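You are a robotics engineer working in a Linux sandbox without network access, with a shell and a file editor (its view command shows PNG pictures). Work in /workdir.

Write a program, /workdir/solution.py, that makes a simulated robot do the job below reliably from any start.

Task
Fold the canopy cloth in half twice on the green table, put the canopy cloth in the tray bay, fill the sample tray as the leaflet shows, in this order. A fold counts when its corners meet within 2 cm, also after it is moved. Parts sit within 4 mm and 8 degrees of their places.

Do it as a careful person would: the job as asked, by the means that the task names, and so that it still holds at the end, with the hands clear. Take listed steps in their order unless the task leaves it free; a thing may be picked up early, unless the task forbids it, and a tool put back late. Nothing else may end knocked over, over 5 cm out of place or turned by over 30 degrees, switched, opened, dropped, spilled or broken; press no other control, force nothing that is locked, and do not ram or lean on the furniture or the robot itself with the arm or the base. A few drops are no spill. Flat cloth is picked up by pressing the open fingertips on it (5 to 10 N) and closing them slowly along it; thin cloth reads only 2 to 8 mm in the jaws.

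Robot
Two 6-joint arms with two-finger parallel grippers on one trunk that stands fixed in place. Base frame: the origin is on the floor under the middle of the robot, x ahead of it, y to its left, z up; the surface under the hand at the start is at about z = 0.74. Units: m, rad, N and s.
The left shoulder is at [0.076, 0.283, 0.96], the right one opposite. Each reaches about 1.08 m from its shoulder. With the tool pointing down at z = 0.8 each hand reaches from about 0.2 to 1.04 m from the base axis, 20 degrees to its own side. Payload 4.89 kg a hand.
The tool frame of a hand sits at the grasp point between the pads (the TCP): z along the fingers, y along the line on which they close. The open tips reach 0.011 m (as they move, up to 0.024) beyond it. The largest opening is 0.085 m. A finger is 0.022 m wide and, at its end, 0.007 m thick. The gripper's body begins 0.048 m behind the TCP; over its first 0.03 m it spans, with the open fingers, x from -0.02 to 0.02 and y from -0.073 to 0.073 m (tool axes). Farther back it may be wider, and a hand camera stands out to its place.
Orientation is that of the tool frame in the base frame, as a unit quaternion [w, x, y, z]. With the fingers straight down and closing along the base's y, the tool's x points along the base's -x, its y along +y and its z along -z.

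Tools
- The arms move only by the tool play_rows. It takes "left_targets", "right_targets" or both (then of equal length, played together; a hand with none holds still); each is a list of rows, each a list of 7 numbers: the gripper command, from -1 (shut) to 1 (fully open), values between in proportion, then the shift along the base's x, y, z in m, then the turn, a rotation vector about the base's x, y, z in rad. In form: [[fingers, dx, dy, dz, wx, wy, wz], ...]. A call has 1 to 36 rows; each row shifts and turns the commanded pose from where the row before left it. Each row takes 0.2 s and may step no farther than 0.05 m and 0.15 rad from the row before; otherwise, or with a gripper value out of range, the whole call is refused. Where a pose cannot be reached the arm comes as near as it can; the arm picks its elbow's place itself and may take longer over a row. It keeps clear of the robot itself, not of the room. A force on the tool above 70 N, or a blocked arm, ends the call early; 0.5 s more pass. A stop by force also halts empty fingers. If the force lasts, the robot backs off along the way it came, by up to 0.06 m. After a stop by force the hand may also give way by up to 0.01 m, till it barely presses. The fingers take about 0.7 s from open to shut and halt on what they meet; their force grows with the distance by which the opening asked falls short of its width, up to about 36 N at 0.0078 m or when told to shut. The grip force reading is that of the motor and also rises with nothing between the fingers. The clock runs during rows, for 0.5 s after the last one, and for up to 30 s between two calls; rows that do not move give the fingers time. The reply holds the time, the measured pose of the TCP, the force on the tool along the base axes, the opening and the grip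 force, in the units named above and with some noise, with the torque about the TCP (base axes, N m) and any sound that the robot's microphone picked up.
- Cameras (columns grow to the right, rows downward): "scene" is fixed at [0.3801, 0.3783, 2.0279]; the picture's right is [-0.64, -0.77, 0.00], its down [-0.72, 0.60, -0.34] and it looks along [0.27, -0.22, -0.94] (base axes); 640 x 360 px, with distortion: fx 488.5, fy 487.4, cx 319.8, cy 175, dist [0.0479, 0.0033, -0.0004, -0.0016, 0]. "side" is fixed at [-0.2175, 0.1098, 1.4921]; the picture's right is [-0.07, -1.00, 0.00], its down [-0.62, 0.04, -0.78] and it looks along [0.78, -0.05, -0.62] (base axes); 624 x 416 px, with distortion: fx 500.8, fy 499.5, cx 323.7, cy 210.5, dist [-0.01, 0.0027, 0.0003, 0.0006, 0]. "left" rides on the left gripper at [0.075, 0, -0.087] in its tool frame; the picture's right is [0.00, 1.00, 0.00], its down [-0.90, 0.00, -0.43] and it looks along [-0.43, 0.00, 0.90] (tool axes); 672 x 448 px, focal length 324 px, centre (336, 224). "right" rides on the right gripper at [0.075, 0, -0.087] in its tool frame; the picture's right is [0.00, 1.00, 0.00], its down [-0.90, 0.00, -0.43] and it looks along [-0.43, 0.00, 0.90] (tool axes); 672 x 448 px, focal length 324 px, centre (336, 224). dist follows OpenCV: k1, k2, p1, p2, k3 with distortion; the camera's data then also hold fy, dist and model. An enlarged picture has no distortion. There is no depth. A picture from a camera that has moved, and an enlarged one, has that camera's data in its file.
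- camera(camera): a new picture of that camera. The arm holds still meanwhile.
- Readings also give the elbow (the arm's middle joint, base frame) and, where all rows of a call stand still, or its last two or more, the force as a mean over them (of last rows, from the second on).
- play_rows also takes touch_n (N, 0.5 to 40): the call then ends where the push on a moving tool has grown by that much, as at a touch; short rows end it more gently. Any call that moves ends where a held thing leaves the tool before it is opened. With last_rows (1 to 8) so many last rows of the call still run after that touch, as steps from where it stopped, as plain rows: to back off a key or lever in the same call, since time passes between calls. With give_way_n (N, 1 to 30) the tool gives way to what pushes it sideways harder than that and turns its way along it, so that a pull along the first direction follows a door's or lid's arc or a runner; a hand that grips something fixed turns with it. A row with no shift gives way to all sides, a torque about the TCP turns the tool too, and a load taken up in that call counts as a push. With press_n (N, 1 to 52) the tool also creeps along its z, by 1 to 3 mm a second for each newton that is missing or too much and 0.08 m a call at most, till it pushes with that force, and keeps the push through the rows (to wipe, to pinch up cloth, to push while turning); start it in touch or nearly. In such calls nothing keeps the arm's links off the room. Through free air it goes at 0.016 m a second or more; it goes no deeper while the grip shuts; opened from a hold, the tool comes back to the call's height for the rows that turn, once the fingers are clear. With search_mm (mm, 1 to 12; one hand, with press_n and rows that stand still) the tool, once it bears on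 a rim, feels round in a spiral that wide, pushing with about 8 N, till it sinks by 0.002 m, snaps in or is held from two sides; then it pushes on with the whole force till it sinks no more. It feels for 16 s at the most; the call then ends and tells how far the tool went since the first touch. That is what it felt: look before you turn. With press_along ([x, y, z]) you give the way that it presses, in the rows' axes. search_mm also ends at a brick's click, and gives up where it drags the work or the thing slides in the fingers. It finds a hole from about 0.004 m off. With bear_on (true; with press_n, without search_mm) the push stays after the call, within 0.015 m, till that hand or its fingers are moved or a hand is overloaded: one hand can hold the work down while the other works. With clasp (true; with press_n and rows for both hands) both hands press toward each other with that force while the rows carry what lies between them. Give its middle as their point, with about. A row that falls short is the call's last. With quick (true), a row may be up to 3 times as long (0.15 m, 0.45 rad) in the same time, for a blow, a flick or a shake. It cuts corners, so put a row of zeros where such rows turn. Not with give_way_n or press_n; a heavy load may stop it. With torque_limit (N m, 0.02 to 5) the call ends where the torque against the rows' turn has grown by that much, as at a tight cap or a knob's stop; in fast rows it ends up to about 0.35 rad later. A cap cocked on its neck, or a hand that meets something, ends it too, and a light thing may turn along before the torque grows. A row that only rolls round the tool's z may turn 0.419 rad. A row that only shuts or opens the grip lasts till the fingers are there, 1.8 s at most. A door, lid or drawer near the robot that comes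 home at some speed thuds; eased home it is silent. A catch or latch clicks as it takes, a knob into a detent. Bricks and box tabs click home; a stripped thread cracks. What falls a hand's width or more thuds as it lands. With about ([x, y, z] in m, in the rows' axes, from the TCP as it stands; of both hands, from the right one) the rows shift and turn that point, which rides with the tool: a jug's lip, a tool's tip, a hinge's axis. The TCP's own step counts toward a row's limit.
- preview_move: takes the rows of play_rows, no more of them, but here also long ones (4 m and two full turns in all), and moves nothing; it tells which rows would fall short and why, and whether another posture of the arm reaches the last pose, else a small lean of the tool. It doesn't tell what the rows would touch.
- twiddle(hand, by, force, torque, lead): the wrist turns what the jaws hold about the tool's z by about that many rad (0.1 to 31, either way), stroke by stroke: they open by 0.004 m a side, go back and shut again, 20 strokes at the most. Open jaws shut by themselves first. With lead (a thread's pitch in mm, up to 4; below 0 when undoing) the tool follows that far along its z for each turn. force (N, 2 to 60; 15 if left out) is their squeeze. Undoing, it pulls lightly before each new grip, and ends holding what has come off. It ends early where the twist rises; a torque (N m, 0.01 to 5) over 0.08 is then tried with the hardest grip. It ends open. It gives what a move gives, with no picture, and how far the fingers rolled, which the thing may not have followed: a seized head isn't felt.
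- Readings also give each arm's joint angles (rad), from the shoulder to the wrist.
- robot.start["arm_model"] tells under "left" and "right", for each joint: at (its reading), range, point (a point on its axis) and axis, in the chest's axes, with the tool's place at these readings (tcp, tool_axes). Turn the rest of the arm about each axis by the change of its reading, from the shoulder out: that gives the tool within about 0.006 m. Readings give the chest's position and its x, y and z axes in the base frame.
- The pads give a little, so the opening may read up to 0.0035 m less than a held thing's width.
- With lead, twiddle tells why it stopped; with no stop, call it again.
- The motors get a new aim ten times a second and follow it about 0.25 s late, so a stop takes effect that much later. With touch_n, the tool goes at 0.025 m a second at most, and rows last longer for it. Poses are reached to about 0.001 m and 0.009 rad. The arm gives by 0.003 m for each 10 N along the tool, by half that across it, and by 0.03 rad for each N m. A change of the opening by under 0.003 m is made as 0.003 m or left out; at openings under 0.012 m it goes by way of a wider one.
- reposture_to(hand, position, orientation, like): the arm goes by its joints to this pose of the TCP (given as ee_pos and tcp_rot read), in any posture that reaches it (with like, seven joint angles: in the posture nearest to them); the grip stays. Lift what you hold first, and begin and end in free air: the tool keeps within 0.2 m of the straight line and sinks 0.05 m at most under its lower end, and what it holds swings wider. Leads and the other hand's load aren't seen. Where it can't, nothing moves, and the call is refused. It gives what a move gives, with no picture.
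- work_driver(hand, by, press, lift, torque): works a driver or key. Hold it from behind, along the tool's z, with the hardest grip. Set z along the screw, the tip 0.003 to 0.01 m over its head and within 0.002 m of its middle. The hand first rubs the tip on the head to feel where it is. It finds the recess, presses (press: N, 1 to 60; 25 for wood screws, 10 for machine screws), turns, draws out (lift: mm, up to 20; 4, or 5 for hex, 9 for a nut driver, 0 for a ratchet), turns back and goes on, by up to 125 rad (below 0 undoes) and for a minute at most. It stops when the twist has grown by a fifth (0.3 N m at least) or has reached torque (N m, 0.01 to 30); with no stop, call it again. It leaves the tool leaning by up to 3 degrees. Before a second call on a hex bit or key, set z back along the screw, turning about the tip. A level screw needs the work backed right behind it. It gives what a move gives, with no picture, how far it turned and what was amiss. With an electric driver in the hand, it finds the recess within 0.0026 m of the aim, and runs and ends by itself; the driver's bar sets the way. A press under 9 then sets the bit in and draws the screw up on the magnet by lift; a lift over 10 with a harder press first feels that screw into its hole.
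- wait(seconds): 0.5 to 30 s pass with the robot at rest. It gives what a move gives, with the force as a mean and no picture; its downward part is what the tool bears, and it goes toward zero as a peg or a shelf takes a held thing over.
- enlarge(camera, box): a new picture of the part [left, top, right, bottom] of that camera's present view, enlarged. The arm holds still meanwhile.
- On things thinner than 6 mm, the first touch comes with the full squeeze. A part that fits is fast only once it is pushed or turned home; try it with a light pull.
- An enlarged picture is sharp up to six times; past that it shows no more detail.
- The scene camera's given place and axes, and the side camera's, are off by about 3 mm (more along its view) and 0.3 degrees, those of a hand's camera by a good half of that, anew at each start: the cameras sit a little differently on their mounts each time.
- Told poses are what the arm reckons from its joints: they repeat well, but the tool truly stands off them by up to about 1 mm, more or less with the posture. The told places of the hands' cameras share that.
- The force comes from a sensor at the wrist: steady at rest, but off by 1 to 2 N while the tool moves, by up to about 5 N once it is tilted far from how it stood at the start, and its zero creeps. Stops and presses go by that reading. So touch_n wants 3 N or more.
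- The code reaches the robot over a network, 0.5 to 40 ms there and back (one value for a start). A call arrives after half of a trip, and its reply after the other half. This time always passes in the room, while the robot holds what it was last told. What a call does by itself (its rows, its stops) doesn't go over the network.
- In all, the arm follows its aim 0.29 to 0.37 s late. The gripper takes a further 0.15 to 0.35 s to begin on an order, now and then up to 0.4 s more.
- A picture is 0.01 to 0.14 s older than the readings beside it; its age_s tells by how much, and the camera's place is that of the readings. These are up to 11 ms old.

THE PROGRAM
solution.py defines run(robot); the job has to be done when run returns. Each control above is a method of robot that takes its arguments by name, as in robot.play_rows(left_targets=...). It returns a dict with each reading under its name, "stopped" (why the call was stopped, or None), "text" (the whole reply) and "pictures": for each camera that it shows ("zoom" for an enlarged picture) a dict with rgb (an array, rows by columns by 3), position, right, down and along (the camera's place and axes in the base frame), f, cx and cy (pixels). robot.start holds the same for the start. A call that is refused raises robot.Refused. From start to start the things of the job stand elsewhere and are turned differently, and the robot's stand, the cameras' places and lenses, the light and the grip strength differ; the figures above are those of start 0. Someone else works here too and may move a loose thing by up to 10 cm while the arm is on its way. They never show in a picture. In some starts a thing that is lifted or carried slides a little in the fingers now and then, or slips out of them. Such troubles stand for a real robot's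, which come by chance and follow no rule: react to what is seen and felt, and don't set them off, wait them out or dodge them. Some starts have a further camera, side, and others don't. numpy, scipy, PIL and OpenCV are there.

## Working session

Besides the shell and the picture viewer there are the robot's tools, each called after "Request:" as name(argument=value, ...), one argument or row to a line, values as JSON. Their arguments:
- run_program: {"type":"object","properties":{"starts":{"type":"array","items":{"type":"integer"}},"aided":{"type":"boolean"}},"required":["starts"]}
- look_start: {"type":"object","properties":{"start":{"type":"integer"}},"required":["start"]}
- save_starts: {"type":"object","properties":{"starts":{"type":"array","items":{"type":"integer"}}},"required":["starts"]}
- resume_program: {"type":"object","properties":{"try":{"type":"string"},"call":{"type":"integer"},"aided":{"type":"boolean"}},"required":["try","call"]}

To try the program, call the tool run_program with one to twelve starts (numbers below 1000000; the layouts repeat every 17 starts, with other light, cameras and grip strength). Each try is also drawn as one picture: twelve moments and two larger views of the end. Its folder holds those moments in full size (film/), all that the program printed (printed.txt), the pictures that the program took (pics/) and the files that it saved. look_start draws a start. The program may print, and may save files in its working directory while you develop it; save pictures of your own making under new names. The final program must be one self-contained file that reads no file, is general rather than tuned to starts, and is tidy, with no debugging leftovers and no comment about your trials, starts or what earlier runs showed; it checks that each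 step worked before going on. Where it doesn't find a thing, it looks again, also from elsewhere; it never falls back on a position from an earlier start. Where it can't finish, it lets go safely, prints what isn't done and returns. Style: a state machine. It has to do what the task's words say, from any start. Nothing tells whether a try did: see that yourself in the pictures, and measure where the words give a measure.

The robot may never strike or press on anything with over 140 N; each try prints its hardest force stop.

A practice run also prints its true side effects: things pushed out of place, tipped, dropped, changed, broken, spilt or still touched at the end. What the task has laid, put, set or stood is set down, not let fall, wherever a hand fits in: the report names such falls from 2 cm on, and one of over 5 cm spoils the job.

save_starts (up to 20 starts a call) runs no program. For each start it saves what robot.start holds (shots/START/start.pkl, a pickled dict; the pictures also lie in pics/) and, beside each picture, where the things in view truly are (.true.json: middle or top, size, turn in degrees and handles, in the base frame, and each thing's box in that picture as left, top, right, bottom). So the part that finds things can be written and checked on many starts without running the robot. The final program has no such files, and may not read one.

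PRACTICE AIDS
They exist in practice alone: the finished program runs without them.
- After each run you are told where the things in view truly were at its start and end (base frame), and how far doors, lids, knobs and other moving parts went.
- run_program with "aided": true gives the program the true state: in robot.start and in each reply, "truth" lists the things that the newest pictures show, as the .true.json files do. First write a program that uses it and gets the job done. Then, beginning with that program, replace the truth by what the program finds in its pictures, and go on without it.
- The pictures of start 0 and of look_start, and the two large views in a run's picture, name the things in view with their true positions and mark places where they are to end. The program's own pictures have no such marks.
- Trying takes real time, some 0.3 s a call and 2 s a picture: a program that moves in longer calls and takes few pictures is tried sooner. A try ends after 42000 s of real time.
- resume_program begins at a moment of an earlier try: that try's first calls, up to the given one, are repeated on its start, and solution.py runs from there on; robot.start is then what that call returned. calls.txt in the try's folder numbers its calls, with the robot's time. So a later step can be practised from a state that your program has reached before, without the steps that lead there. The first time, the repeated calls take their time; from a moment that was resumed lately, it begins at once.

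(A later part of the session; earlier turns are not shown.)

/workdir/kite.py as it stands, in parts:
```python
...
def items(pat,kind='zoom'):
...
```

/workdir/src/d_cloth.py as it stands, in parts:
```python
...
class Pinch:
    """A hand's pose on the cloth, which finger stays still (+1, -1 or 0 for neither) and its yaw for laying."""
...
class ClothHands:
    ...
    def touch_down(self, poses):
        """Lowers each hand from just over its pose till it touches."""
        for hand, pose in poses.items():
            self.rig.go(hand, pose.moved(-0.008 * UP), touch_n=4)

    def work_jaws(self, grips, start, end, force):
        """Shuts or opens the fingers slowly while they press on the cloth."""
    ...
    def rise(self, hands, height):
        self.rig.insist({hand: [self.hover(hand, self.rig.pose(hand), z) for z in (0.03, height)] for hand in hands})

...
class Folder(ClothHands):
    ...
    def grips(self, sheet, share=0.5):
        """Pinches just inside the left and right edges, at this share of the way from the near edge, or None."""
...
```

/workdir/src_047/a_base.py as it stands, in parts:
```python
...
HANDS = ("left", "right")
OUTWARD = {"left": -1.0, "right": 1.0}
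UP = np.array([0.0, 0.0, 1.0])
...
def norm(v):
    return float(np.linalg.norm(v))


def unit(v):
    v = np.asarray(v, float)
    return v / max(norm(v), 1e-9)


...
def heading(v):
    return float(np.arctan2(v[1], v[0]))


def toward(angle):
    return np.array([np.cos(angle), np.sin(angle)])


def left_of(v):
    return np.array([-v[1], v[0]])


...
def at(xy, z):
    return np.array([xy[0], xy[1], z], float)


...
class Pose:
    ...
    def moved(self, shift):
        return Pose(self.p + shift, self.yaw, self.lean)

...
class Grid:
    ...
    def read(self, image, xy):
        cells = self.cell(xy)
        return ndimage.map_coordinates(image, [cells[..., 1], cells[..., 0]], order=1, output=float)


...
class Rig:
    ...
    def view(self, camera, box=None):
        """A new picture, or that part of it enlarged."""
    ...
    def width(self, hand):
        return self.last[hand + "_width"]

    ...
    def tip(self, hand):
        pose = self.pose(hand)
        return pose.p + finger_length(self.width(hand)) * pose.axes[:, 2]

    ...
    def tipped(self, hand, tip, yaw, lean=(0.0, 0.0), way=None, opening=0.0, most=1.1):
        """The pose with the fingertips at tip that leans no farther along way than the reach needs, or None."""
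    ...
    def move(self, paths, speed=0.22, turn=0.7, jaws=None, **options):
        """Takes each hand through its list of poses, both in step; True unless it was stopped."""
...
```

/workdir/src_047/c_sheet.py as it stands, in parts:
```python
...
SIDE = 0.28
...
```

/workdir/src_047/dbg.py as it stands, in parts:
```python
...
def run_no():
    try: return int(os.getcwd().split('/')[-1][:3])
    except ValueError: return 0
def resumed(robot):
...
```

```bash
cd /workdir; cat f1.py; cat pk.py; python f1.py '043*' ; python f1.py '047*'
```

```text
import sys,re,ast,glob,numpy as np
# first fold: pinch error from the true middle, draw of the corners at the pinch, and offsets (top - bottom) in the strip
g=lambda l:np.array(ast.literal_eval(l[l.index('[['):l.index(']]')+2]),float)
for f in sorted(glob.glob('runs/%s/notes.txt'%sys.argv[1])):
    P=open(f).read().split('STATE fold_once')
    for a,b in zip(P,P[1:]):
        L=b.split('\n');s=[l for l in L if 'SNAP' in l];p=[l for l in L if 'PINCHED' in l]
        if not s or 'strip' not in s[0] or not p: continue
        C=g([l for l in a.split('\n') if 'SNAP' in l][-1]);o=np.argsort(np.arctan2(*(C-C.mean(0))[:,1::-1].T));C=C[o,:2];Q=g(p[0])[o,:2];S=g(s[0])[o,:2]
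        pl=[l for l in L[:L.index(p[0])] if 'press_n' in l][-1];T={m[0]:np.array(m[1].split(),float)[:2] for m in re.findall(r" ([lr]) \[(.*?)\]",pl)}
        W=re.findall(r" w([\d.]+)",pl)
        ml,mr=(C[0]+C[3])/2,(C[1]+C[2])/2;u=(mr-ml)/np.linalg.norm(mr-ml);R=np.array([u,[-u[1],u[0]]])
        lean=[np.linalg.norm(np.array(re.search(r'lean \[(.*?)\]',l)[1].split(),float)) for l in L if 'CENTRE' in l][:2]
        D=(Q-C)@R.T;sh=((C[3]-C[0])@R.T)[0],((C[2]-C[1])@R.T)[0];sq=((Q[3]-Q[0])@R.T)[0],((Q[2]-Q[1])@R.T)[0]
        print(f[5:17],'slant%5.2f'%np.arctan2(u[1],u[0]),'lean %.1f %.1f'%tuple(lean),'w',*W,'err %3d %3d'%(((T['l']-ml)@R.T)[1],((T['r']-ml)@R.T)[1]),'| draw L %3d %3d R %3d %3d'%(D[0,1],-D[3,1],D[1,1],-D[2,1]),'| shear %3d %3d > %3d %3d'%(sh+sq),'| strip L %3d,%3d R %3d,%3d'%(*(S[3]-S[0]),*(S[2]-S[1])))
import sys,re,ast,glob,numpy as np
# packet corners (S2, M1, M2 relative to the bottom corner S1, axes as after fold 2) at each later look
A={}
for f in sorted(glob.glob('runs/%s/notes.txt'%sys.argv[1])):
    T=open(f).read()
    if 'STATE fold_again' not in T or len(sys.argv)>2 and f.split('start')[1][:3] not in sys.argv[2]: continue
    g=lambda l:np.array(ast.literal_eval(l[l.index('[['):l.index(']]')+2]))
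    pre=[l for l in T.rsplit('STATE fold_once',1)[0].split('\n') if 'SNAP' in l][-1];top=set(np.argsort(g(pre)[:,1])[:2])
    a,b=T.rsplit('STATE fold_again',1);C=g([l for l in a.split('\n') if 'SNAP' in l][-1]);o=np.argsort(C[:,1])
    S=sorted(o[2:],key=lambda k:k in top);M=sorted(o[:2],key=lambda k:k not in top);print(f[5:17]);sg=1
    for l in b.split('\n'):
        if 'SNAP' in l:
            tag=l.split()[3];C=g(l)[S+M].astype(float)
            if 'edge' in tag: sg=-1
            D=(C-C[0])*[sg,sg,1];A.setdefault(tag,[]).append(D)
            print('  ',tag[:22].ljust(22),*['%3d,%3d,%3d  '%tuple(d) for d in D[1:]],'max %d xy %d'%(np.linalg.norm(C[:,None]-C,axis=-1).max(),np.linalg.norm((C[:,None]-C)[...,:2],axis=-1).max()),l[l.index('sides'):l.index('flaws')])
for t,v in A.items(): print(t[:22].ljust(25),*['%5.1f,%5.1f,%5.1f '%tuple(d) for d in np.mean(v,0)[1:]],len(v))
043_start612 slant 0.09 lean 0.0 0.3 w 1.9 4.3 err   4  -1 | draw L  16  12 R  13  14 | shear   1  -3 >   3  -1 | strip L  -3,  4 R  -3, -4
043_start613 slant 0.02 lean 0.0 0.2 w 1.6 2.0 err   1  -1 | draw L  13  15 R  21  15 | shear -10  -4 >  -7  -7 | strip L -13,  0 R  -8,-13
043_start614 slant 0.03 lean 0.0 0.0 w 2.0 1.6 err   2   1 | draw L  13  12 R  13  14 | shear  -1  -4 >  -1  -7 | strip L  -3, -1 R  -8, -2
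043_start616 slant 0.02 lean 0.0 0.0 w 1.5 1.5 err   2   2 | draw L  15  11 R  10   7 | shear   3  -2 >   3  -1 | strip L   3,  1 R  -2, -2
043_start617 slant 0.04 lean 0.0 0.4 w 1.6 1.6 err   1   4 | draw L  13  13 R  14  11 | shear   4   0 >   0   2 | strip L  -4, -1 R   8, -3
043_start617 slant 0.05 lean 0.0 0.4 w 1.6 1.6 err   1   5 | draw L  13  11 R  14  14 | shear  -7   0 >  -7   0 | strip L  -5, -2 R   9,  3
043_start619 slant-0.04 lean 0.0 0.4 w 1.5 1.5 err   0   1 | draw L  15  13 R  17  16 | shear   0   2 >   0   4 | strip L   0, -1 R   5,  2
043_start621 slant 0.07 lean 0.0 0.2 w 1.5 1.9 err  -2   0 | draw L  13  14 R  15  27 | shear   1   4 >   3   8 | strip L   5, -6 R  14, 14
043_start622 slant-0.00 lean 0.0 0.0 w 2.0 2.0 err   2   0 | draw L  13  14 R  15  14 | shear   4   0 >   3  -1 | strip L  -5,  4 R  -4, -1
043_start624 slant-0.03 lean 0.0 0.0 w 1.6 1.6 err   1   2 | draw L  13  14 R  15  11 | shear  -3  -4 >  -6  -8 | strip L -13,  5 R  -5,  0
043_start626 slant 0.04 lean 0.0 0.2 w 2.0 1.7 err   1   1 | draw L  14  14 R  13  15 | shear   5   6 >   5   9 | strip L   4, -2 R  13,  0
043_start627 slant 0.10 lean 0.0 0.2 w 1.9 1.9 err   1   4 | draw L  13  13 R  24  18 | shear  -4  -9 >  -7 -15 | strip L  -5, -2 R  -8,  1
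047_start714 slant 0.13 lean 0.0 0.2 w 11.9 11.9 err   0   0 | draw L  16  14 R  13  27 | shear  -2  -5 >   0   0 | strip L  -1, -4 R   0,  3
047_start717 slant 0.06 lean 0.0 0.2 w 12.0 11.5 err   2   0 | draw L  14  12 R  24  22 | shear  -4   0 >   2   5 | strip L   4,  1 R  10,  1
047_start719 slant 0.04 lean 0.0 0.4 w 11.2 11.2 err  -1   4 | draw L  16  15 R  32  23 | shear   1  -2 >   3   0 | strip L   6, -7 R  10,  0
047_start720 slant 0.05 lean 0.0 0.0 w 12.0 12.0 err   2   1 | draw L  14  13 R  15  14 | shear   4   0 >   4  -1 | strip L  -4,  3 R  -1, -2
047_start721 slant 0.06 lean 0.0 0.2 w 11.7 12.1 err  -1   2 | draw L  15  13 R  15  22 | shear  -2  -1 >   1   4 | strip L   7, -9 R  13, 12
047_start722 slant 0.01 lean 0.0 0.2 w 11.2 12.0 err   0  -3 | draw L  15  14 R  14  22 | shear  -3   3 >   0  12 | strip L   4, -1 R  17, 24
047_start723 slant 0.03 lean 0.0 0.2 w 12.7 12.5 err  -2   1 | draw L  16  13 R  17  12 | shear  -3   4 >  -5   0 | strip L  -6,-10 R   8, -6
047_start725 slant-0.06 lean 0.0 0.0 w 11.5 12.0 err  -1   0 | draw L  15  12 R  14  15 | shear  -8  -3 >  -6  -2 | strip L -20, -8 R  -2,  1
047_start727 slant-0.09 lean 0.0 0.0 w 12.2 12.2 err   1   0 | draw L  15  14 R  16  15 | shear   5  -1 >   5  -1 | strip L  -4,  6 R  -6, -1
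047_start728 slant 0.02 lean 0.0 0.2 w 10.8 11.2 err   0   0 | draw L  13  14 R  17  14 | shear   0   0 >  -1   2 | strip L  -2,  0 R   3, -2
047_start730 slant 0.03 lean 0.0 0.3 w 12.3 11.5 err   0   2 | draw L  14  14 R  16  20 | shear  -2  -1 >  -2   1 | strip L  -1, -5 R   5,  4
```

```bash
cd /workdir; cat src/x_exp44.py src/x_exp45.py; cat tr3.py; cat fake2.py | head -80
```

```text
def report(J, tag, d=0.35):
    J.before, J.now = 'x', tag; J.see_cloth(d); C = J.rig.corners() * 1000
    if not hasattr(J, 'order'): J.order = np.argsort(C[:, 2])
    D = (C - C[J.order[0]])[J.order] * [J.sg, J.sg, 1]
    print(J.rig.n, tag, *['%3d,%3d,%3d |' % tuple(d) for d in D[1:].round()], 'z0 %d max %.0f' % (C[J.order[0], 2], np.linalg.norm(C[:, None] - C, axis=-1).max()), (J.sheet.middle * 1000).round(), (J.sheet.sides() * 1000).round())
def closeup(J, k, yaw):
    rig = J.rig; p = at(J.sheet.corners()[k], 0.005)
    rig.go('left', rig.facing('left', p, 0.2, yaw, pitch=0.7), jaws=JAW_MAX)
    v = PlainRig.view(rig, 'left'); rig.view('left', v.box(p + 0.05 * np.array([[1, 1, 0], [-1, -1, 0], [1, -1, 0], [-1, 1, 0]])))
def tamp(J, lean, w, a, xs=(0.012, 0.045)):
    rig, s = J.rig, J.scooper
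    for dx in xs:
        pose = Pose([J.sheet.corners()[0, 0] + dx, s.front + a, 0.003], np.pi, (0.0, lean)); upper = pose.axes[:, 1] * np.sign(pose.axes[2, 1])
        pose = pose.moved(-finger_length(w) * pose.axes[:, 2] - w / 2 * upper)
        rig.go('left', pose.moved(0.045 * UP), jaws=w); rig.go('left', pose.moved(0.02 * UP)); rig.go('left', pose.moved(-0.006 * UP), touch_n=5)
        rig.view('left'); print('  tamp', ((rig.pose('left').p - pose.p) * 1000).round(1), rig.force('left').round(), (rig.corners()[:, 2] * 1000).round())
        rig.go('left', pose.moved(0.045 * UP))
def to_edge(J, turn):
    J.scooper.choose_place(0.0, J.sheet.sides()[[1, 3]].mean()); J.scooper.swing(J.sheet, turn); J.cloth_place = J.scooper.goal()
def back(J):
    J.scooper.slide('left', J.sheet, 0.075, [(J.sheet.middle + [0, 0.04], 0.0)]); J.cloth_place = J.sheet.middle + [0, 0.04]
def run(robot):
    J = resumed(robot); J.hist = []; rig = J.rig; J.sg = 1; sm = J.smoother
    report(J, 'start'); closeup(J, 2, np.pi)
    c = J.sheet.corners(); u = unit(c[2] - c[3]); v = left_of(u)
    sm._sweep(c[2] - 0.055 * u - 0.014 * v, u, 0.036, 0.06, 0.0, 8); report(J, 'stretchx'); closeup(J, 2, np.pi)
    c = J.sheet.corners()
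    sm._sweep(c[2] - 0.018 * u - 0.058 * v, v, 0.036, 0.06, 0.0, 8); report(J, 'stretchy'); closeup(J, 2, np.pi)
    to_edge(J, np.pi); J.sg = -1; report(J, 'edge'); print(J.scooper.overhang(J.sheet))
    tamp(J, 0.5, 0.022, 0.010); report(J, 'tamped'); closeup(J, 0, np.pi / 2)
    back(J); report(J, 'back'); closeup(J, 0, 0.3)
def run(robot):
    J = resumed(robot); J.hist = []; rig = J.rig; f = J.folder; rig.view('left'); C0 = rig.corners()
    o = np.lexsort((C0[:, 1], C0[:, 0] > C0[:, 0].mean()))
    def look(tag):
        rig.view('right'); print(tag, 't%.0f' % rig.last['time'], 'draw', (np.linalg.norm((rig.corners() - C0)[o, :2], axis=1) * 1000).round(), 'w', [round(rig.width(h) * 1000, 1) for h in HANDS], 'z', [round(rig.tip(h)[2] * 1000, 1) for h in HANDS], 'F', [round(rig.force(h)[2]) for h in HANDS])
    look('start')
    grips = {h: Pinch(rig.pose(h)) for h in HANDS}
    mid, lift, force = VARIANTS[run_no() % len(VARIANTS)]; print(mid, lift, force)
    f.work_jaws(grips, PINCH, mid, force); look('half')
    if mid:
        rig.jaws = {h: 0.0 for h in HANDS}
        rig.play({h: [rig.row(h, lift * UP, jaws=mid), rig.row(h, jaws=mid), rig.row(h, jaws=mid / 2), rig.row(h), rig.row(h)] for h in HANDS}); look('shut')
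    rig.move({h: [rig.pose(h).moved(0.02 * UP)] for h in HANDS}, speed=0.1); look('lifted')
VARIANTS = [(0.013, 0.002, 7.5), (0.0, 0, 7.5), (0.016, 0.002, 7.5)]
import sys,re,ast,glob,numpy as np
from snaps import *
g=lambda l:np.array(ast.literal_eval(l[l.index('[['):l.index(']]')+2]))
R=[]
for f in sorted(f for a in sys.argv[1:] for f in glob.glob('runs/%s/notes.txt'%a)):
    T=open(f).read()
    if 'STATE fold_again' not in T: continue
    a,b=T.rsplit('STATE fold_again',1);L=[l for l in a.split('\n') if 'SNAP' in l];C=g(L[-1]);o=np.argsort(C[:,1]);M,S=o[:2],o[2:]
    st=[l for l in L if 'inspect_strip' in l][-1];Cs=g(st)
    b=b.split('STATE')[0];rows=[]
    front,depth,over,sl=[float(x) for x in [l for l in b.split('\n') if 'FRONT' in l][0].split()[3:]]
    for l in b.split('\n'):
        m=re.search(r' l \[([^\]]*)\] F.*w([\d.]+)',l)
        if m: tip=np.array([float(x) for x in m.group(1).split()])
        if '[[' in l: rows.append((tip,g(l)))
    e=open(f.replace('notes','end')).read().split('\n')[-2];end=np.array([float(x) for x in re.findall(r'\[([^\]]*)\]',e)[1].split()])
    F=rows[-1][1];tip=rows[-3][0]
    sh,_=load(glob.glob(f[:-9]+'snap_%03d*'%int(L[-1].split()[0]))[0]);c=sh.corners()*1000
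    r=[depth*1000,np.linalg.norm(Cs[M].mean(0)-Cs[S].mean(0)),over*1000-3,*(F[M].mean(0)-tip)[:2],*(F[S].mean(0)-end)[:2],*(F[S].mean(0)[:2]-c[2]),*(end-tip)[:2],*(F[M].mean(0)-F[S].mean(0))[:2],sl*70,float(e.split()[-1])*70,c[2,1]-c[3,1]]
    R.append(r);print(f[14:17],'depth %.0f true %.0f held %4.1f | M-tip %4.1f %4.1f | S-end %5.1f %5.1f | S-c2 %5.1f %5.1f | end-tip %3.0f %3.0f | err %5.1f %5.1f | slant %4.1f endyaw %4.1f faredge %4.1f'%tuple(r))
R=np.array(R);print(R.mean(0).round(1));print(R.std(0).round(1));print(np.corrcoef(R.T)[[3,4,11,12]].round(2))
# dry run with a rendered flat scene: python3 fake2.py START...
from fake import *
g={};exec(compile(open('/workdir/solution.py').read(),'solution.py','exec'),g)
FLAW=os.environ.get("FLAW");os.chdir('/workdir/tmp')
for n in map(int,sys.argv[1:]):
    F=g['Frame'](*table(n));TF=g['Frame']([.225,-.118,0],0);box=[None]
    def render(d):
        v=g['View'](d,F);u=np.stack(np.meshgrid(np.arange(672),np.arange(448)),-1);ins=g['inside'];P=v.ground(u);im=np.zeros((448,672,3),np.uint8)+70
        im[ins(P,(1.2,.68))]=(110,150,105);im[ins(P,(.42,.3),(.11,.26))]=220
        Q=TF.from_base(v.ground(u,.018));im[ins(Q,(.212,.37))]=(60,63,72);im[ins(Q,(.2,.182),(0,-.0875))]=130
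        for c,r in g['SOCKETS']: im[np.linalg.norm(Q[...,:2]-c,axis=-1)<r]=50
        now=getattr(J,'now','')
        sc=J.scooper
        c,sz={'inspect_strip':((-.05,-.26),(.28,.14)),'inspect_edge':(sc.goal(),(.14,sc.depth)),'fold_again':(sc.goal(),(.14,sc.depth)),'stow':(sc.goal(),(.14,sc.depth)),'inspect_packet':((sc.x,-.26),(.14,.14)),'inspect_bay':((.225,-.026),(.14,.14))}.get(now,((-.05,-.17),(.28,.28) if J.tries['spread']>1 else (.2,.26)))
        m=ins(P,sz,c)
        if sz[0]==.28 and sz[1]==.28 and FLAW and not J.tries["turn over"] and now=='inspect_flat': m&=np.abs(P[...,:2]-c).sum(-1)<.255
        im[m]=(35,50,120);im[m&(np.abs((P[...,:2]-c+np.array(sz)/2-.022+.028)%.056-.028)<.006).any(-1)]=(70,115,175);return cv2.GaussianBlur(im,(0,0),.7)
    fk=Fake(n,render);fk.st['left_width']=fk.st['right_width']=.085
    old=fk.play_rows
    def pr(**k):
        r=old(**k)
        for h in ('left','right'):
            fk.st[h+'_width']=r[h+'_width']=max(r[h+'_width'],.004)
            if h+'_targets' in k:
                J.rig.last=r;p=J.rig.pose(h)
                if J.rig.frame.yaw and not J.rig.reaches(h,p): print('   unreachable',J.now,h,p.p,np.array(J.rig.posture(h,p)[:3]))
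        if J.rig.frame.yaw:
            a=J.rig.apart({h:J.rig.pose(h) for h in ('left','right')})
            if a<.03: print('   apart',J.now,round(a,3),J.rig.tip('left').round(2))
        return r
    fk.play_rows=pr
    J=g['DJob'](fk);J.rig.T={};print('start',n);J.run(stop=('survey',));print(round(fk.st['time']),'s',J.rig.n,'calls',{k:(b.centre-b.half).round(2).tolist() for k,b in J.rig.blocks.items() if k in('leaflet 0','tray')})
```

```bash
cd /workdir; cat > src/x_exp48.py <<'E'
def run(robot):
    J = resumed(robot); J.hist = []; rig = J.rig; f = J.folder
    f.rise(HANDS, 0.04); rng = np.random.default_rng(run_no())
    def corners():
        rig.view('left'); C = rig.corners()[:, :2]
        return C[np.argsort(np.arctan2(*(C - C.mean(0))[:, ::-1].T))]
    for n, j in enumerate((0, -4, 4)):
        opening, force = VARIANTS[(run_no() + n) % len(VARIANTS)]
        a, b, c, d = C = corners(); s = 0.5 + j / 20; grips = {}; errs = {}
        for hand, (p, q) in zip(HANDS, ((a, d), (b, c))):
            u = unit(q - p); errs[hand] = rng.uniform(-0.003, 0.003)
            xy = (p + s * SIDE * u if j < 0 else q - (1 - s) * SIDE * u if j > 0 else (p + q) / 2) + errs[hand] * u + 0.025 * OUTWARD[hand] * left_of(u)
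            yaw = heading(u) - np.pi / 2 + f.YAWS[hand]
            pose = rig.tipped(hand, at(xy, 0.004), yaw, 0.2 * toward(yaw), toward(yaw), opening); lean = pose.lean
            grips[hand] = Pinch(pose.moved(at(unit(lean) * min(norm(lean), 0.3) * 0.012, 0.009 * np.sin(norm(lean)) - 0.004)))
        rig.move({h: [g.pose.moved(0.03 * UP)] for h, g in grips.items()}, jaws={h: opening for h in HANDS})
        rig.move({h: [g.pose.moved(0.012 * UP)] for h, g in grips.items()}); f.touch_down({h: g.pose for h, g in grips.items()})
        f.work_jaws(grips, opening, 0.0, force)
        rig.move({h: [rig.pose(h).moved(0.015 * UP)] for h in HANDS}, speed=0.1)
        D = (corners() - C) * 1000
        print('V', opening, force, 'row', j, 'err %.0f %.0f' % tuple(1000 * e for e in errs.values()), 'L %.0f %.0f R %.0f %.0f' % (D[0, 1], -D[3, 1], D[1, 1], -D[2, 1]), 'w %.1f %.1f' % tuple(rig.width(h) * 1000 for h in HANDS))
        if n < 2:
            f.touch_down({h: rig.pose(h).moved(-rig.tip(h)[2] * UP) for h in HANDS}); f.work_jaws(grips, 0.0, 0.05, 6); f.rise(HANDS, 0.035)
VARIANTS = [(0.036, 7.5), (0.029, 7.0), (0.024, 7.0)]
E
./build.sh a_base.py b_scene.py c_sheet.py d_cloth.py e_parts.py f_fill.py g_job.py dbg.py x_exp48.py
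```

```text
(no output)
```

Request:
resume_program(
  try="043_start621",
  call=179,
  aided=true,
)

```text
start 621: the program crashed; ended at 413 s after 27 calls; force stops 0; side effects: none; picture: runs/048_start621/film.png
truly, at the start (base frame, m): canopy cloth middle [0.917, 0.247, 0.755], its own corners [[0.877, 0.364, 0.755], [0.899, 0.278, 0.741], [0.953, 0.126, 0.741], [1.012, 0.238, 0.741]], 29% lying open; green table top [0.919, 0.156, 0.74], turned -135.0 degrees; tray bay top [0.742, 0.015, 0.745], turned -135.0 degrees; red sample handle middle [0.675, -0.166, 0.779], turned -134.0 degrees; black sample handle middle [0.786, -0.304, 0.779], turned -126.0 degrees; blue sample handle middle [0.548, -0.143, 0.779], turned 45.0 degrees; yellow sample handle middle [0.682, -0.312, 0.779], turned 18.0 degrees; black sample runner middle [0.515, -0.036, 0.762], turned -27.0 degrees; white sample runner middle [0.473, -0.081, 0.762], turned -171.0 degrees; brown sample knob middle [0.417, -0.028, 0.759], turned 170.0 degrees; pink sample knob middle [0.48, 0.009, 0.759], turned -156.0 degrees; brown sample ferrule middle [0.4, 0.069, 0.767], turned -177.0 degrees; gold sample ferrule middle [0.569, -0.007, 0.767], turned -11.0 degrees; silver sample finial middle [0.603, -0.234, 0.755], turned -169.0 degrees; teal sample finial middle [0.566, -0.085, 0.755], turned -45.0 degrees; sample tray middle [0.677, 0.08, 0.752], turned -135.0 degrees
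truly, at the end (base frame, m): canopy cloth middle [0.835, 0.331, 0.743], its own corners [[0.824, 0.521, 0.75], [1.026, 0.353, 0.741], [0.846, 0.135, 0.742], [0.644, 0.31, 0.741]], 92% lying open; green table top [0.919, 0.156, 0.74], turned -135.0 degrees; red sample handle middle [0.675, -0.166, 0.779], turned -134.0 degrees; black sample handle middle [0.786, -0.304, 0.779], turned -126.0 degrees; blue sample handle middle [0.548, -0.143, 0.779], turned 45.0 degrees; yellow sample handle middle [0.682, -0.312, 0.779], turned 18.0 degrees; black sample runner middle [0.515, -0.036, 0.762], turned -27.0 degrees; white sample runner middle [0.473, -0.081, 0.762], turned -171.0 degrees; brown sample knob middle [0.417, -0.028, 0.759], turned 170.0 degrees; pink sample knob middle [0.48, 0.009, 0.759], turned -156.0 degrees; brown sample ferrule middle [0.4, 0.069, 0.767], turned -177.0 degrees; gold sample ferrule middle [0.569, -0.007, 0.767], turned -11.0 degrees; silver sample finial middle [0.603, -0.234, 0.755], turned -169.0 degrees; teal sample finial middle [0.566, -0.085, 0.755], turned -45.0 degrees; sample tray middle [0.677, 0.08, 0.752], turned -135.0 degrees; leaflet middle [0.999, -0.07, 0.873], turned -133.0 degrees
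V 0.036 7.5 row 0 err -1 1 L 16 10 R 16 17 w 1.5 1.5
V 0.029 7.0 row -4 err 0 1 L 17 8 R 11 8 w 1.5 1.5
Traceback (most recent call last):
  File "solution.py", line 2879, in run
    pose = rig.tipped(hand, at(xy, 0.004), yaw, 0.2 * toward(yaw), toward(yaw), opening); lean = pose.lean
                                                                                                 ^^^^^^^^^
AttributeError: 'NoneType' object has no attribute 'lean'
```

```bash
cd /workdir; python - <<'E'
s=open('src/x_exp48.py').read()
s=s.replace("toward(yaw), opening); lean = pose.lean","toward(yaw), opening)\n            if pose is None: continue\n            lean = pose.lean")
s=s.replace("jaws={h: opening for h in HANDS}","jaws={h: opening for h in grips}").replace("moved(0.015 * UP)] for h in HANDS}","moved(0.015 * UP)] for h in grips}")
s=s.replace("enumerate((0, -4, 4))","enumerate((0, -4, 4))")
open('src/x_exp48.py','w').write(s)
E
./build.sh a_base.py b_scene.py c_sheet.py d_cloth.py e_parts.py f_fill.py g_job.py dbg.py x_exp48.py
```

```text
(no output)
```

Request:
resume_program(
  try="043_start621",
  call=179,
  aided=true,
)

```text
start 621: the program ran to its end; ended at 426 s after 33 calls; force stops 0; side effects: sc cloth is still touched; picture: runs/049_start621/film.png
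truly, at the start (base frame, m): canopy cloth middle [0.917, 0.247, 0.755], its own corners [[0.877, 0.364, 0.755], [0.899, 0.278, 0.741], [0.953, 0.126, 0.741], [1.012, 0.238, 0.741]], 29% lying open; green table top [0.919, 0.156, 0.74], turned -135.0 degrees; tray bay top [0.742, 0.015, 0.745], turned -135.0 degrees; red sample handle middle [0.675, -0.166, 0.779], turned -134.0 degrees; black sample handle middle [0.786, -0.304, 0.779], turned -126.0 degrees; blue sample handle middle [0.548, -0.143, 0.779], turned 45.0 degrees; yellow sample handle middle [0.682, -0.312, 0.779], turned 18.0 degrees; black sample runner middle [0.515, -0.036, 0.762], turned -27.0 degrees; white sample runner middle [0.473, -0.081, 0.762], turned -171.0 degrees; brown sample knob middle [0.417, -0.028, 0.759], turned 170.0 degrees; pink sample knob middle [0.48, 0.009, 0.759], turned -156.0 degrees; brown sample ferrule middle [0.4, 0.069, 0.767], turned -177.0 degrees; gold sample ferrule middle [0.569, -0.007, 0.767], turned -11.0 degrees; silver sample finial middle [0.603, -0.234, 0.755], turned -169.0 degrees; teal sample finial middle [0.566, -0.085, 0.755], turned -45.0 degrees; sample tray middle [0.677, 0.08, 0.752], turned -135.0 degrees
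truly, at the end (base frame, m): canopy cloth middle [0.829, 0.33, 0.743], its own corners [[0.823, 0.519, 0.749], [1.023, 0.338, 0.741], [0.813, 0.146, 0.743], [0.64, 0.31, 0.741]], 89% lying open; green table top [0.919, 0.156, 0.74], turned -135.0 degrees; red sample handle middle [0.675, -0.166, 0.779], turned -134.0 degrees; black sample handle middle [0.786, -0.304, 0.779], turned -126.0 degrees; blue sample handle middle [0.548, -0.143, 0.779], turned 45.0 degrees; yellow sample handle middle [0.682, -0.312, 0.779], turned 18.0 degrees; black sample runner middle [0.515, -0.036, 0.762], turned -27.0 degrees; white sample runner middle [0.473, -0.081, 0.762], turned -171.0 degrees; brown sample knob middle [0.417, -0.028, 0.759], turned 170.0 degrees; pink sample knob middle [0.48, 0.009, 0.759], turned -156.0 degrees; brown sample ferrule middle [0.4, 0.069, 0.767], turned -177.0 degrees; gold sample ferrule middle [0.569, -0.007, 0.767], turned -11.0 degrees; teal sample finial middle [0.566, -0.085, 0.755], turned -45.0 degrees; sample tray middle [0.677, 0.08, 0.752], turned -135.0 degrees; leaflet middle [0.999, -0.07, 0.873], turned -133.0 degrees
V 0.029 7.0 row 0 err -1 1 L 14 12 R 13 13 w 1.5 1.5
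V 0.024 7.0 row -4 err -1 1 L 4 1 R 6 11 w 1.5 1.2
V 0.036 7.5 row 4 err 1 -3 L 0 -9 R 0 23 w 49.9 1.5
```

Request:
resume_program(
  try="043_start621",
  call=179,
  aided=true,
)

```text
start 621: the program ran to its end; ended at 426 s after 33 calls; force stops 0; side effects: sc cloth is still touched; picture: runs/050_start621/film.png
truly, at the start (base frame, m): canopy cloth middle [0.917, 0.247, 0.755], its own corners [[0.877, 0.364, 0.755], [0.899, 0.278, 0.741], [0.953, 0.126, 0.741], [1.012, 0.238, 0.741]], 29% lying open; green table top [0.919, 0.156, 0.74], turned -135.0 degrees; tray bay top [0.742, 0.015, 0.745], turned -135.0 degrees; red sample handle middle [0.675, -0.166, 0.779], turned -134.0 degrees; black sample handle middle [0.786, -0.304, 0.779], turned -126.0 degrees; blue sample handle middle [0.548, -0.143, 0.779], turned 45.0 degrees; yellow sample handle middle [0.682, -0.312, 0.779], turned 18.0 degrees; black sample runner middle [0.515, -0.036, 0.762], turned -27.0 degrees; white sample runner middle [0.473, -0.081, 0.762], turned -171.0 degrees; brown sample knob middle [0.417, -0.028, 0.759], turned 170.0 degrees; pink sample knob middle [0.48, 0.009, 0.759], turned -156.0 degrees; brown sample ferrule middle [0.4, 0.069, 0.767], turned -177.0 degrees; gold sample ferrule middle [0.569, -0.007, 0.767], turned -11.0 degrees; silver sample finial middle [0.603, -0.234, 0.755], turned -169.0 degrees; teal sample finial middle [0.566, -0.085, 0.755], turned -45.0 degrees; sample tray middle [0.677, 0.08, 0.752], turned -135.0 degrees
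truly, at the end (base frame, m): canopy cloth middle [0.836, 0.328, 0.744], its own corners [[0.825, 0.515, 0.75], [1.028, 0.352, 0.741], [0.835, 0.142, 0.744], [0.647, 0.304, 0.741]], 88% lying open; green table top [0.919, 0.156, 0.74], turned -135.0 degrees; red sample handle middle [0.675, -0.166, 0.779], turned -134.0 degrees; black sample handle middle [0.786, -0.304, 0.779], turned -126.0 degrees; blue sample handle middle [0.548, -0.143, 0.779], turned 45.0 degrees; yellow sample handle middle [0.682, -0.312, 0.779], turned 18.0 degrees; black sample runner middle [0.515, -0.036, 0.762], turned -27.0 degrees; white sample runner middle [0.473, -0.081, 0.762], turned -171.0 degrees; brown sample knob middle [0.417, -0.028, 0.759], turned 170.0 degrees; pink sample knob middle [0.48, 0.009, 0.759], turned -156.0 degrees; brown sample ferrule middle [0.4, 0.069, 0.767], turned -177.0 degrees; gold sample ferrule middle [0.569, -0.007, 0.767], turned -11.0 degrees; teal sample finial middle [0.566, -0.085, 0.755], turned -45.0 degrees; sample tray middle [0.677, 0.08, 0.752], turned -135.0 degrees; leaflet middle [0.999, -0.07, 0.873], turned -133.0 degrees
V 0.024 7.0 row 0 err 2 2 L 16 9 R 16 12 w 1.5 1.5
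V 0.036 7.5 row -4 err 0 3 L 16 10 R 19 1 w 1.5 7.1
V 0.029 7.0 row 4 err -2 1 L 1 -5 R -1 16 w 49.9 1.5
```

Request:
resume_program(
  try="043_start621",
  call=179,
  aided=true,
)

```text
start 621: the program ran to its end; ended at 416 s after 33 calls; force stops 0; side effects: sc cloth is still touched; picture: runs/051_start621/film.png
truly, at the start (base frame, m): canopy cloth middle [0.917, 0.247, 0.755], its own corners [[0.877, 0.364, 0.755], [0.899, 0.278, 0.741], [0.953, 0.126, 0.741], [1.012, 0.238, 0.741]], 29% lying open; green table top [0.919, 0.156, 0.74], turned -135.0 degrees; tray bay top [0.742, 0.015, 0.745], turned -135.0 degrees; red sample handle middle [0.675, -0.166, 0.779], turned -134.0 degrees; black sample handle middle [0.786, -0.304, 0.779], turned -126.0 degrees; blue sample handle middle [0.548, -0.143, 0.779], turned 45.0 degrees; yellow sample handle middle [0.682, -0.312, 0.779], turned 18.0 degrees; black sample runner middle [0.515, -0.036, 0.762], turned -27.0 degrees; white sample runner middle [0.473, -0.081, 0.762], turned -171.0 degrees; brown sample knob middle [0.417, -0.028, 0.759], turned 170.0 degrees; pink sample knob middle [0.48, 0.009, 0.759], turned -156.0 degrees; brown sample ferrule middle [0.4, 0.069, 0.767], turned -177.0 degrees; gold sample ferrule middle [0.569, -0.007, 0.767], turned -11.0 degrees; silver sample finial middle [0.603, -0.234, 0.755], turned -169.0 degrees; teal sample finial middle [0.566, -0.085, 0.755], turned -45.0 degrees; sample tray middle [0.677, 0.08, 0.752], turned -135.0 degrees
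truly, at the end (base frame, m): canopy cloth middle [0.831, 0.327, 0.744], its own corners [[0.825, 0.516, 0.75], [1.025, 0.334, 0.741], [0.811, 0.145, 0.741], [0.646, 0.306, 0.741]], 87% lying open; green table top [0.919, 0.156, 0.74], turned -135.0 degrees; red sample handle middle [0.675, -0.166, 0.779], turned -134.0 degrees; black sample handle middle [0.786, -0.304, 0.779], turned -126.0 degrees; blue sample handle middle [0.548, -0.143, 0.779], turned 45.0 degrees; yellow sample handle middle [0.682, -0.312, 0.779], turned 18.0 degrees; black sample runner middle [0.515, -0.036, 0.762], turned -27.0 degrees; white sample runner middle [0.473, -0.081, 0.762], turned -171.0 degrees; brown sample knob middle [0.417, -0.028, 0.759], turned 170.0 degrees; pink sample knob middle [0.48, 0.009, 0.759], turned -156.0 degrees; brown sample ferrule middle [0.4, 0.069, 0.767], turned -177.0 degrees; gold sample ferrule middle [0.569, -0.007, 0.767], turned -11.0 degrees; teal sample finial middle [0.566, -0.085, 0.755], turned -45.0 degrees; sample tray middle [0.677, 0.08, 0.752], turned -135.0 degrees; leaflet middle [0.999, -0.07, 0.873], turned -133.0 degrees
V 0.036 7.5 row 0 err 3 -1 L 22 13 R 13 14 w 1.9 1.5
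V 0.029 7.0 row -4 err -1 -2 L 16 12 R 8 9 w 1.9 1.5
V 0.024 7.0 row 4 err 2 -2 L 1 -19 R -1 25 w 49.9 1.5
```

```bash
cd /workdir; python pk.py '043*' | cut -c1-130; python pk.py '047*' | cut -c1-130
```

```text
043_start612
   fold_again-inspect_pac  -3,  2,  0    -7, 12,  5   -18, 10, 14   max 24 xy 20 sides [143. 136. 141. 143.] 
   bring_to_edge-inspect_  -3,  2, -1    -7, 12,  3   -17, 12, 16   max 26 xy 20 sides [143. 144. 143. 140.] 
   stow-inspect_bay        -2,  4,  0    -5,  9,  6   -15,  4, 16   max 22 xy 15 sides [145. 143. 146. 145.] 
   stow-inspect_bay        -2,  5,  0    -7, 10,  6   -19, 10, 10   max 23 xy 21 sides [147. 143. 145. 146.] 
043_start613
   fold_again-inspect_pac -12,  9,  0    -6,  0,  8    -7,  7,  9   max 15 xy 15 sides [144. 141. 140. 140.] 
   bring_to_edge-inspect_ -12,  8, -3    -6,  2,  9    -6,  9,  8   max 14 xy 14 sides [144. 140. 141. 142.] 
   stow-inspect_bay       -11, 12,  0    -3,  0,  7    -4,  5,  8   max 16 xy 16 sides [144. 143. 144. 147.] 
   stow-inspect_bay       -12, 12,  0    -4,  2,  5    -5,  7,  6   max 16 xy 16 sides [145. 141. 145. 148.] 
043_start614
   fold_again-inspect_pac   0,  3,  0    -2, 10,  2    -1,  5,  6   max 10 xy 10 sides [142. 145. 142. 144.] 
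   bring_to_edge-inspect_   0,  4,  1    -2, 11,  2    -1,  6,  6   max 11 xy 11 sides [139. 145. 144. 150.] 
   stow-inspect_bay         0,  1,  0     0,  2,  3     2, -5,  7   max 9 xy 7 sides [144. 144. 145. 144.] 
   stow-inspect_bay         0,  1,  0    -1,  2,  3     1, -5,  6   max 8 xy 7 sides [144. 144. 145. 146.] 
043_start616
   fold_again-inspect_pac  -1,  3,  2    -1,  8,  3    -4,  5,  7   max 9 xy 8 sides [144. 139. 140. 144.] 
   bring_to_edge-inspect_  -1,  4,  4    -1,  9,  3    -5,  6,  9   max 11 xy 9 sides [142. 144. 142. 143.] 
   stow-inspect_bay         0,  5,  4     1,  6,  5    -2, -1,  8   max 8 xy 7 sides [141. 136. 143. 146.] 
   stow-inspect_bay         0,  5,  3     0,  7,  4    -2,  1,  7   max 8 xy 7 sides [143. 139. 143. 146.] 
043_start617
   fold_again-inspect_pac   4, -6, -1    -9,  4, 10    -4, -9, 23   max 25 xy 16 sides [143. 145. 142. 145.] 
   bring_to_edge-inspect_   3, -7,  1   -11,  5, 11    -4, -5, 20   max 21 xy 18 sides [144. 143. 142. 147.] 
   stow-inspect_bay         4, -7, -1    -6,  3, 12    -3, -7, 17   max 19 xy 14 sides [143. 143. 146. 147.] 
   stow-inspect_bay         2, -7,  0    -7,  5,  6    -5, -5, 15   max 16 xy 15 sides [145. 142. 146. 149.] 
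043_start619
   fold_again-inspect_pac   1, -2,  0    -1,  3,  4    -1,  1, 10   max 10 xy 5 sides [143. 139. 141. 147.] 
   bring_to_edge-inspect_   1, -2,  2    -2,  4,  4    -2,  1, 10   max 10 xy 6 sides [143. 146. 143. 139.] 
   stow-inspect_bay         1,  1,  1     0,  0,  5     1, -4,  9   max 9 xy 5 sides [143. 149. 145. 144.] 
   stow-inspect_bay         0, -1,  1    -1, -1,  3    -3,  2,  4   max 5 xy 4 sides [144. 147. 146. 145.] 
043_start621
   fold_again-inspect_pac  13,-14,  0     0,  3,  2    10, -9, 13   max 21 xy 21 sides [142. 143. 139. 141.] 
   bring_to_edge-inspect_  12,-13,  5     1,  4,  6    11, -7, 18   max 22 xy 20 sides [140. 143. 142. 144.] 
   stow-inspect_bay        14,-15,  0     6, -2,  1    14,-13, 12   max 22 xy 20 sides [143. 144. 143. 145.] 
   stow-inspect_bay        13,-14,  0     6, -2,  0    11, -7,  8   max 19 xy 19 sides [144. 143. 143. 144.] 
043_start622
   fold_again-inspect_pac  -1,  3,  0   -11, 17, 12   -11,  3, 25   max 27 xy 20 sides [140. 145. 144. 144.] 
   bring_to_edge-inspect_  -1,  3, -1   -11, 19, 10   -11,  6, 24   max 27 xy 21 sides [142. 146. 142. 147.] 
   stow-inspect_bay        -1,  4,  0   -11, 15, 15    -8, -1, 21   max 23 xy 18 sides [149. 145. 143. 150.] 
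   stow-inspect_bay         0,  2,  0    -8, 16,  8    -9,  8, 13   max 19 xy 17 sides [148. 146. 144. 150.] 
043_start624
   fold_again-inspect_pac  -1,  4,  0    -9,  9,  0   -15, 17, 19   max 29 xy 22 sides [142. 139. 146. 145.] 
   bring_to_edge-inspect_  -2,  5,  2   -10, 11,  1   -16, 18, 18   max 30 xy 24 sides [145. 148. 142. 141.] 
   stow-inspect_bay         0,  4,  0    -8,  8,  2   -16,  9, 23   max 29 xy 18 sides [147. 146. 146. 145.] 
   stow-inspect_bay        -2,  5,  0    -9,  9,  2   -17, 13, 14   max 25 xy 21 sides [149. 146. 145. 147.] 
043_start626
   fold_again-inspect_pac   1,-11,  0     0,  1,  0     0, -7,  5   max 12 xy 12 sides [143. 136. 142. 144.] 
   bring_to_edge-inspect_   1, -9,  6    -1, -1,  1    -1, -4, 11   max 11 xy 9 sides [144. 143. 141. 140.] 
   stow-inspect_bay         1, -7,  0     1, -1,  0     1,-11,  5   max 12 xy 11 sides [146. 146. 146. 143.] 
   stow-inspect_bay         1, -6,  0     0,  0,  1     1,-10,  5   max 11 xy 10 sides [146. 145. 146. 144.] 
043_start627
   fold_again-inspect_pac   2, 11,  3     5, 11,  7     6, 15,  8   max 18 xy 16 sides [144. 145. 141. 141.] 
   bring_to_edge-inspect_   2, 12,  1     4, 11,  6     6, 15,  7   max 17 xy 16 sides [141. 143. 145. 144.] 
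   stow-inspect_bay         3,  8,  5     5,  7, 11     7, 10, 13   max 17 xy 12 sides [142. 145. 148. 146.] 
   stow-inspect_bay         3, 12,  1     7, 12,  7     8, 14,  8   max 18 xy 16 sides [144. 144. 148. 148.] 
fold_again-inspect_pac      0.3,  0.2,  0.4   -3.7,  7.1,  4.8   -4.1,  3.5, 12.6  11
bring_to_edge-inspect_      0.0,  0.6,  1.5   -4.2,  7.9,  5.1   -4.2,  5.2, 13.4  11
stow-inspect_bay            0.5,  1.1,  0.6   -2.0,  4.9,  5.1   -2.8,  0.6, 10.7  22
047_start714
   fold_again-inspect_pac   0,  0,  3    -5,  8,  5    -2,  1, 12   max 12 xy 9 sides [144. 137. 138. 147.] 
   bring_to_edge-inspect_   2,  2,  6    -1, 10,  4     0,  6, 15   max 16 xy 10 sides [141. 142. 143. 139.] 
   bend_corners-inspect_e  -4,  7, -7    -5,  3,-16    -3, 17,-12   max 21 xy 17 sides [141. 110. 145. 106.] 
   bring_to_edge-inspect_  -5,  4, -3    -7,  8,-13    -7, 14, -5   max 16 xy 15 sides [143. 143. 143. 134.] 
   stow-inspect_bay         5,  6, 11   -63,103, -9   -58,102,  0   max 121 xy 120 sides [183. 156. 155. 112.] 
   stow-inspect_bay        -5,  6, 15   -46, 97,-34   -41, 96,-26   max 112 xy 107 sides [ 98. 142. 164. 155.] 
047_start717
   fold_again-inspect_pac  -1, -5,  1     1,  1,  0     0, -7, 12   max 14 xy 8 sides [142. 142. 139. 146.] 
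   bring_to_edge-inspect_   0, -3,  6     2,  2,  4     0, -3, 18   max 18 xy 5 sides [139. 142. 143. 145.] 
   bend_corners-inspect_e   1,  5,  1     1,  6,-10     0, 16,  2   max 16 xy 16 sides [141. 138. 145. 123.] 
   bring_to_edge-inspect_   1,  1,  3     0,  9, -5     0,  8,  9   max 14 xy 9 sides [141. 146. 144. 142.] 
   stow-inspect_bay         2, -1,  0     1,  8,  0     1, -1,  8   max 12 xy 9 sides [138. 146. 144. 151.] 
   stow-inspect_bay         1,  0,  0     0, 10,  0     0,  1,  6   max 10 xy 10 sides [135. 148. 147. 151.] 
047_start719
   fold_again-inspect_pac  -2, -5,  9    -9,  6, 20    -7, -1, 17   max 22 xy 13 sides [143. 140. 139. 146.] 
   bring_to_edge-inspect_  -2, -2, 14    -9, 11, 25    -6,  4, 22   max 28 xy 14 sides [138. 142. 144. 142.] 
   bend_corners-inspect_e  -2, 10, -1   -11, 25,-18    -8, 19, -9   max 32 xy 27 sides [141. 109. 144. 108.] 
   bring_to_edge-inspect_  -1,  3,  6   -10, 26,  3    -6, 15,  4   max 28 xy 27 sides [139. 139. 145. 148.] 
   stow-inspect_bay        -1,  3,  6   -11, 22, 12    -4, 11,  9   max 27 xy 24 sides [134. 148. 147. 143.] 
   stow-inspect_bay        -1,  2,  5   -13, 24,  5    -4, 13,  5   max 27 xy 27 sides [135. 147. 147. 145.] 
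047_start720
   fold_again-inspect_pac  -2, -1,  1    -3,  7,  2   -12,-10, 26   max 30 xy 19 sides [142. 140. 142. 144.] 
   bring_to_edge-inspect_  -2,  0,  1    -2,  7,  1   -10, -9, 28   max 32 xy 17 sides [140. 146. 143. 144.] 
   bend_corners-inspect_e  -2,  1,  1    -2,  3, -9    -8, 27, 10   max 31 xy 28 sides [141. 105. 143. 104.] 
   bring_to_edge-inspect_  -2,  0,  1    -1, 10, -4    -7,  4, 26   max 31 xy 10 sides [142. 144. 142. 139.] 
   stow-inspect_bay       -70, 55, -5   -59, 51, -6   -21, 40, 12   max 89 xy 89 sides [140. 161. 157. 130.] 
   stow-inspect_bay       -77, 51, -6   -68, 46, -5   -22, 55,  8   max 92 xy 92 sides [140. 150. 155. 162.] 
047_start721
   fold_again-inspect_pac  11,-10,  2     8,  3, 12    18,-11,  9   max 22 xy 21 sides [144. 139. 142. 144.] 
   bring_to_edge-inspect_  11, -6, 13     9,  7, 21    19, -6, 19   max 27 xy 19 sides [142. 146. 145. 140.] 
   bend_corners-inspect_e   9,  8,  1     8, 20,-11    18, 20,  0   max 26 xy 26 sides [142. 113. 145. 111.] 
   bring_to_edge-inspect_   9,  2,  6     8, 17,  4    17,  9,  7   max 20 xy 19 sides [142. 140. 144. 143.] 
   stow-inspect_bay         9, -4,  0    12, 11,  6    19, -1,  1   max 19 xy 19 sides [145. 146. 148. 148.] 
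   stow-inspect_bay        10, -3,  0    10, 13,  5    19,  2,  1   max 19 xy 19 sides [144. 147. 148. 148.] 
047_start722
   fold_again-inspect_pac  26,-15, -4    29, -6,  1    31,-19,  1   max 36 xy 36 sides [143. 140. 145. 143.] 
   bring_to_edge-inspect_  26,-16, -3    31, -5,  3    33,-20,  6   max 39 xy 38 sides [144. 146. 144. 139.] 
   bend_corners-inspect_e  27, -6, 10    36,  1,  3    37,  4, 12   max 39 xy 37 sides [144. 114. 143. 102.] 
   bring_to_edge-inspect_  26,-14,  2    36, -2,  3    38, -9,  9   max 40 xy 39 sides [148. 142. 141. 135.] 
   stow-inspect_bay        29,-11, -4    38, -7, -1    41,-16,  0   max 44 xy 44 sides [146. 148. 146. 142.] 
   stow-inspect_bay        29, -8, -3    39, -4, -2    41,-11, -2   max 42 xy 42 sides [148. 149. 145. 141.] 
047_start723
   fold_again-inspect_pac  -7, -5,  1    -6, -5,  1     1, -3, 11   max 12 xy 8 sides [143. 142. 144. 145.] 
   bring_to_edge-inspect_  -7, -3,  3    -6, -6,  4     1, -2, 15   max 15 xy 8 sides [144. 142. 144. 141.] 
   bend_corners-inspect_e  -7,  0,  1    -2,  1, -3     4, 10, -5   max 16 xy 14 sides [144. 102. 144. 104.] 
   bring_to_edge-inspect_  -7,  0,  1    -2,  3, -1     3,  9,  8   max 15 xy 13 sides [146. 142. 143. 139.] 
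   stow-inspect_bay        -7,  2,  2     2,  1,  0     6,  4,  8   max 14 xy 13 sides [145. 146. 148. 147.] 
   stow-inspect_bay        -7,  1,  1     4,  1,  0     5,  8,  4   max 14 xy 13 sides [144. 147. 148. 148.] 
047_start725
   fold_again-inspect_pac   0,  0,  1    -3,  4,  0     1, -4,  5   max 10 xy 8 sides [143. 144. 146. 145.] 
   bring_to_edge-inspect_   0,  0,  1     1,  2, -3     0, -2,  8   max 11 xy 4 sides [147. 147. 143. 144.] 
   bend_corners-inspect_e   0,  3,  0     0, -5, -2     3,  9,  0   max 14 xy 14 sides [144. 109. 144. 105.] 
   bring_to_edge-inspect_   0,  0,  2     0, -3, -6     1,  5,  7   max 15 xy 8 sides [146. 143. 142. 137.] 
   stow-inspect_bay        24, 26,  2    15, 31, -1    24, 24,  6   max 35 xy 35 sides [139. 145. 148. 145.] 
   stow-inspect_bay        24, 28, -1    13, 28, -1    26, 27,  0   max 37 xy 37 sides [140. 143. 147. 151.] 
047_start727
   fold_again-inspect_pac   1,  5,  1    -1,  6,  1    -5,  1,  6   max 8 xy 7 sides [142. 142. 140. 143.] 
   bring_to_edge-inspect_   1,  4, -1    -1,  5, -1    -5,  2,  8   max 11 xy 6 sides [140. 140. 143. 141.] 
   bend_corners-inspect_e  -5,  3,-12    -3,  4,-11    -8, 15, -3   max 17 xy 17 sides [142. 111. 143. 100.] 
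   bring_to_edge-inspect_  -1,  2, -3     0,  3, -2    -7,  6,  9   max 14 xy 9 sides [142. 138. 142. 136.] 
   stow-inspect_bay        -1,  6,  0    -2,  8,  0    -6, -1,  4   max 10 xy 9 sides [142. 146. 146. 151.] 
   stow-inspect_bay        -2,  6,  0    -2,  8,  0    -3, -1,  5   max 10 xy 9 sides [144. 146. 146. 151.] 
047_start728
   fold_again-inspect_pac  -1, -4,  1     3, -2,  1     1, -4,  6   max 7 xy 4 sides [145. 136. 143. 143.] 
   bring_to_edge-inspect_  -2, -3,  4     3, -1,  2     1, -1, 11   max 11 xy 5 sides [143. 140. 145. 139.] 
   bend_corners-inspect_e  -4,  1,  2     0, -2, -9    -2, 10, -6   max 12 xy 12 sides [143. 117. 144. 116.] 
   bring_to_edge-inspect_  -2,  0,  2     3,  2, -8     0, 10, -1   max 11 xy 10 sides [143. 139. 145. 129.] 
   stow-inspect_bay        -2, -1,  1     4,  9,  0     1,  5,  3   max 11 xy 11 sides [146. 146. 146. 146.] 
   stow-inspect_bay        -2, -1,  1     3,  9,  0     0,  7,  4   max 11 xy 11 sides [145. 147. 147. 145.] 
047_start730
   fold_again-inspect_pac   4, -6,  1     0, -4,  3     1,-10, 13   max 16 xy 10 sides [143. 141. 141. 144.] 
   bring_to_edge-inspect_   2, -6,  3     0, -4,  7     2, -7, 17   max 18 xy 7 sides [141. 145. 145. 142.] 
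   bend_corners-inspect_e   0,  1,  1     2,  4, -4     2, 14, -2   max 14 xy 14 sides [141. 104. 144. 105.] 
   bring_to_edge-inspect_   0,  0,  2     1,  7,  2     0,  8, 11   max 13 xy 8 sides [142. 139. 143. 142.] 
   stow-inspect_bay         4, -2,  0     2,  3,  2     5, -4, 13   max 14 xy 7 sides [145. 147. 145. 147.] 
   stow-inspect_bay         2, -2,  0     4,  0,  1     1,  3,  6   max 7 xy 5 sides [144. 146. 146. 146.] 
fold_again-inspect_pac      2.6, -4.2,  1.5    1.3,  1.6,  4.2    2.5, -6.1, 10.7  11
bring_to_edge-inspect_      2.1, -1.6,  3.0    2.5,  4.9,  1.8    3.0,  1.9, 11.4  22
bend_corners-inspect_e      1.2,  3.0, -0.3    2.2,  5.5, -8.2    3.2, 14.6, -1.2  11
stow-inspect_bay           -1.6,  7.2,  1.1   -5.3, 21.5, -1.3    1.4, 16.5,  3.4  22
```

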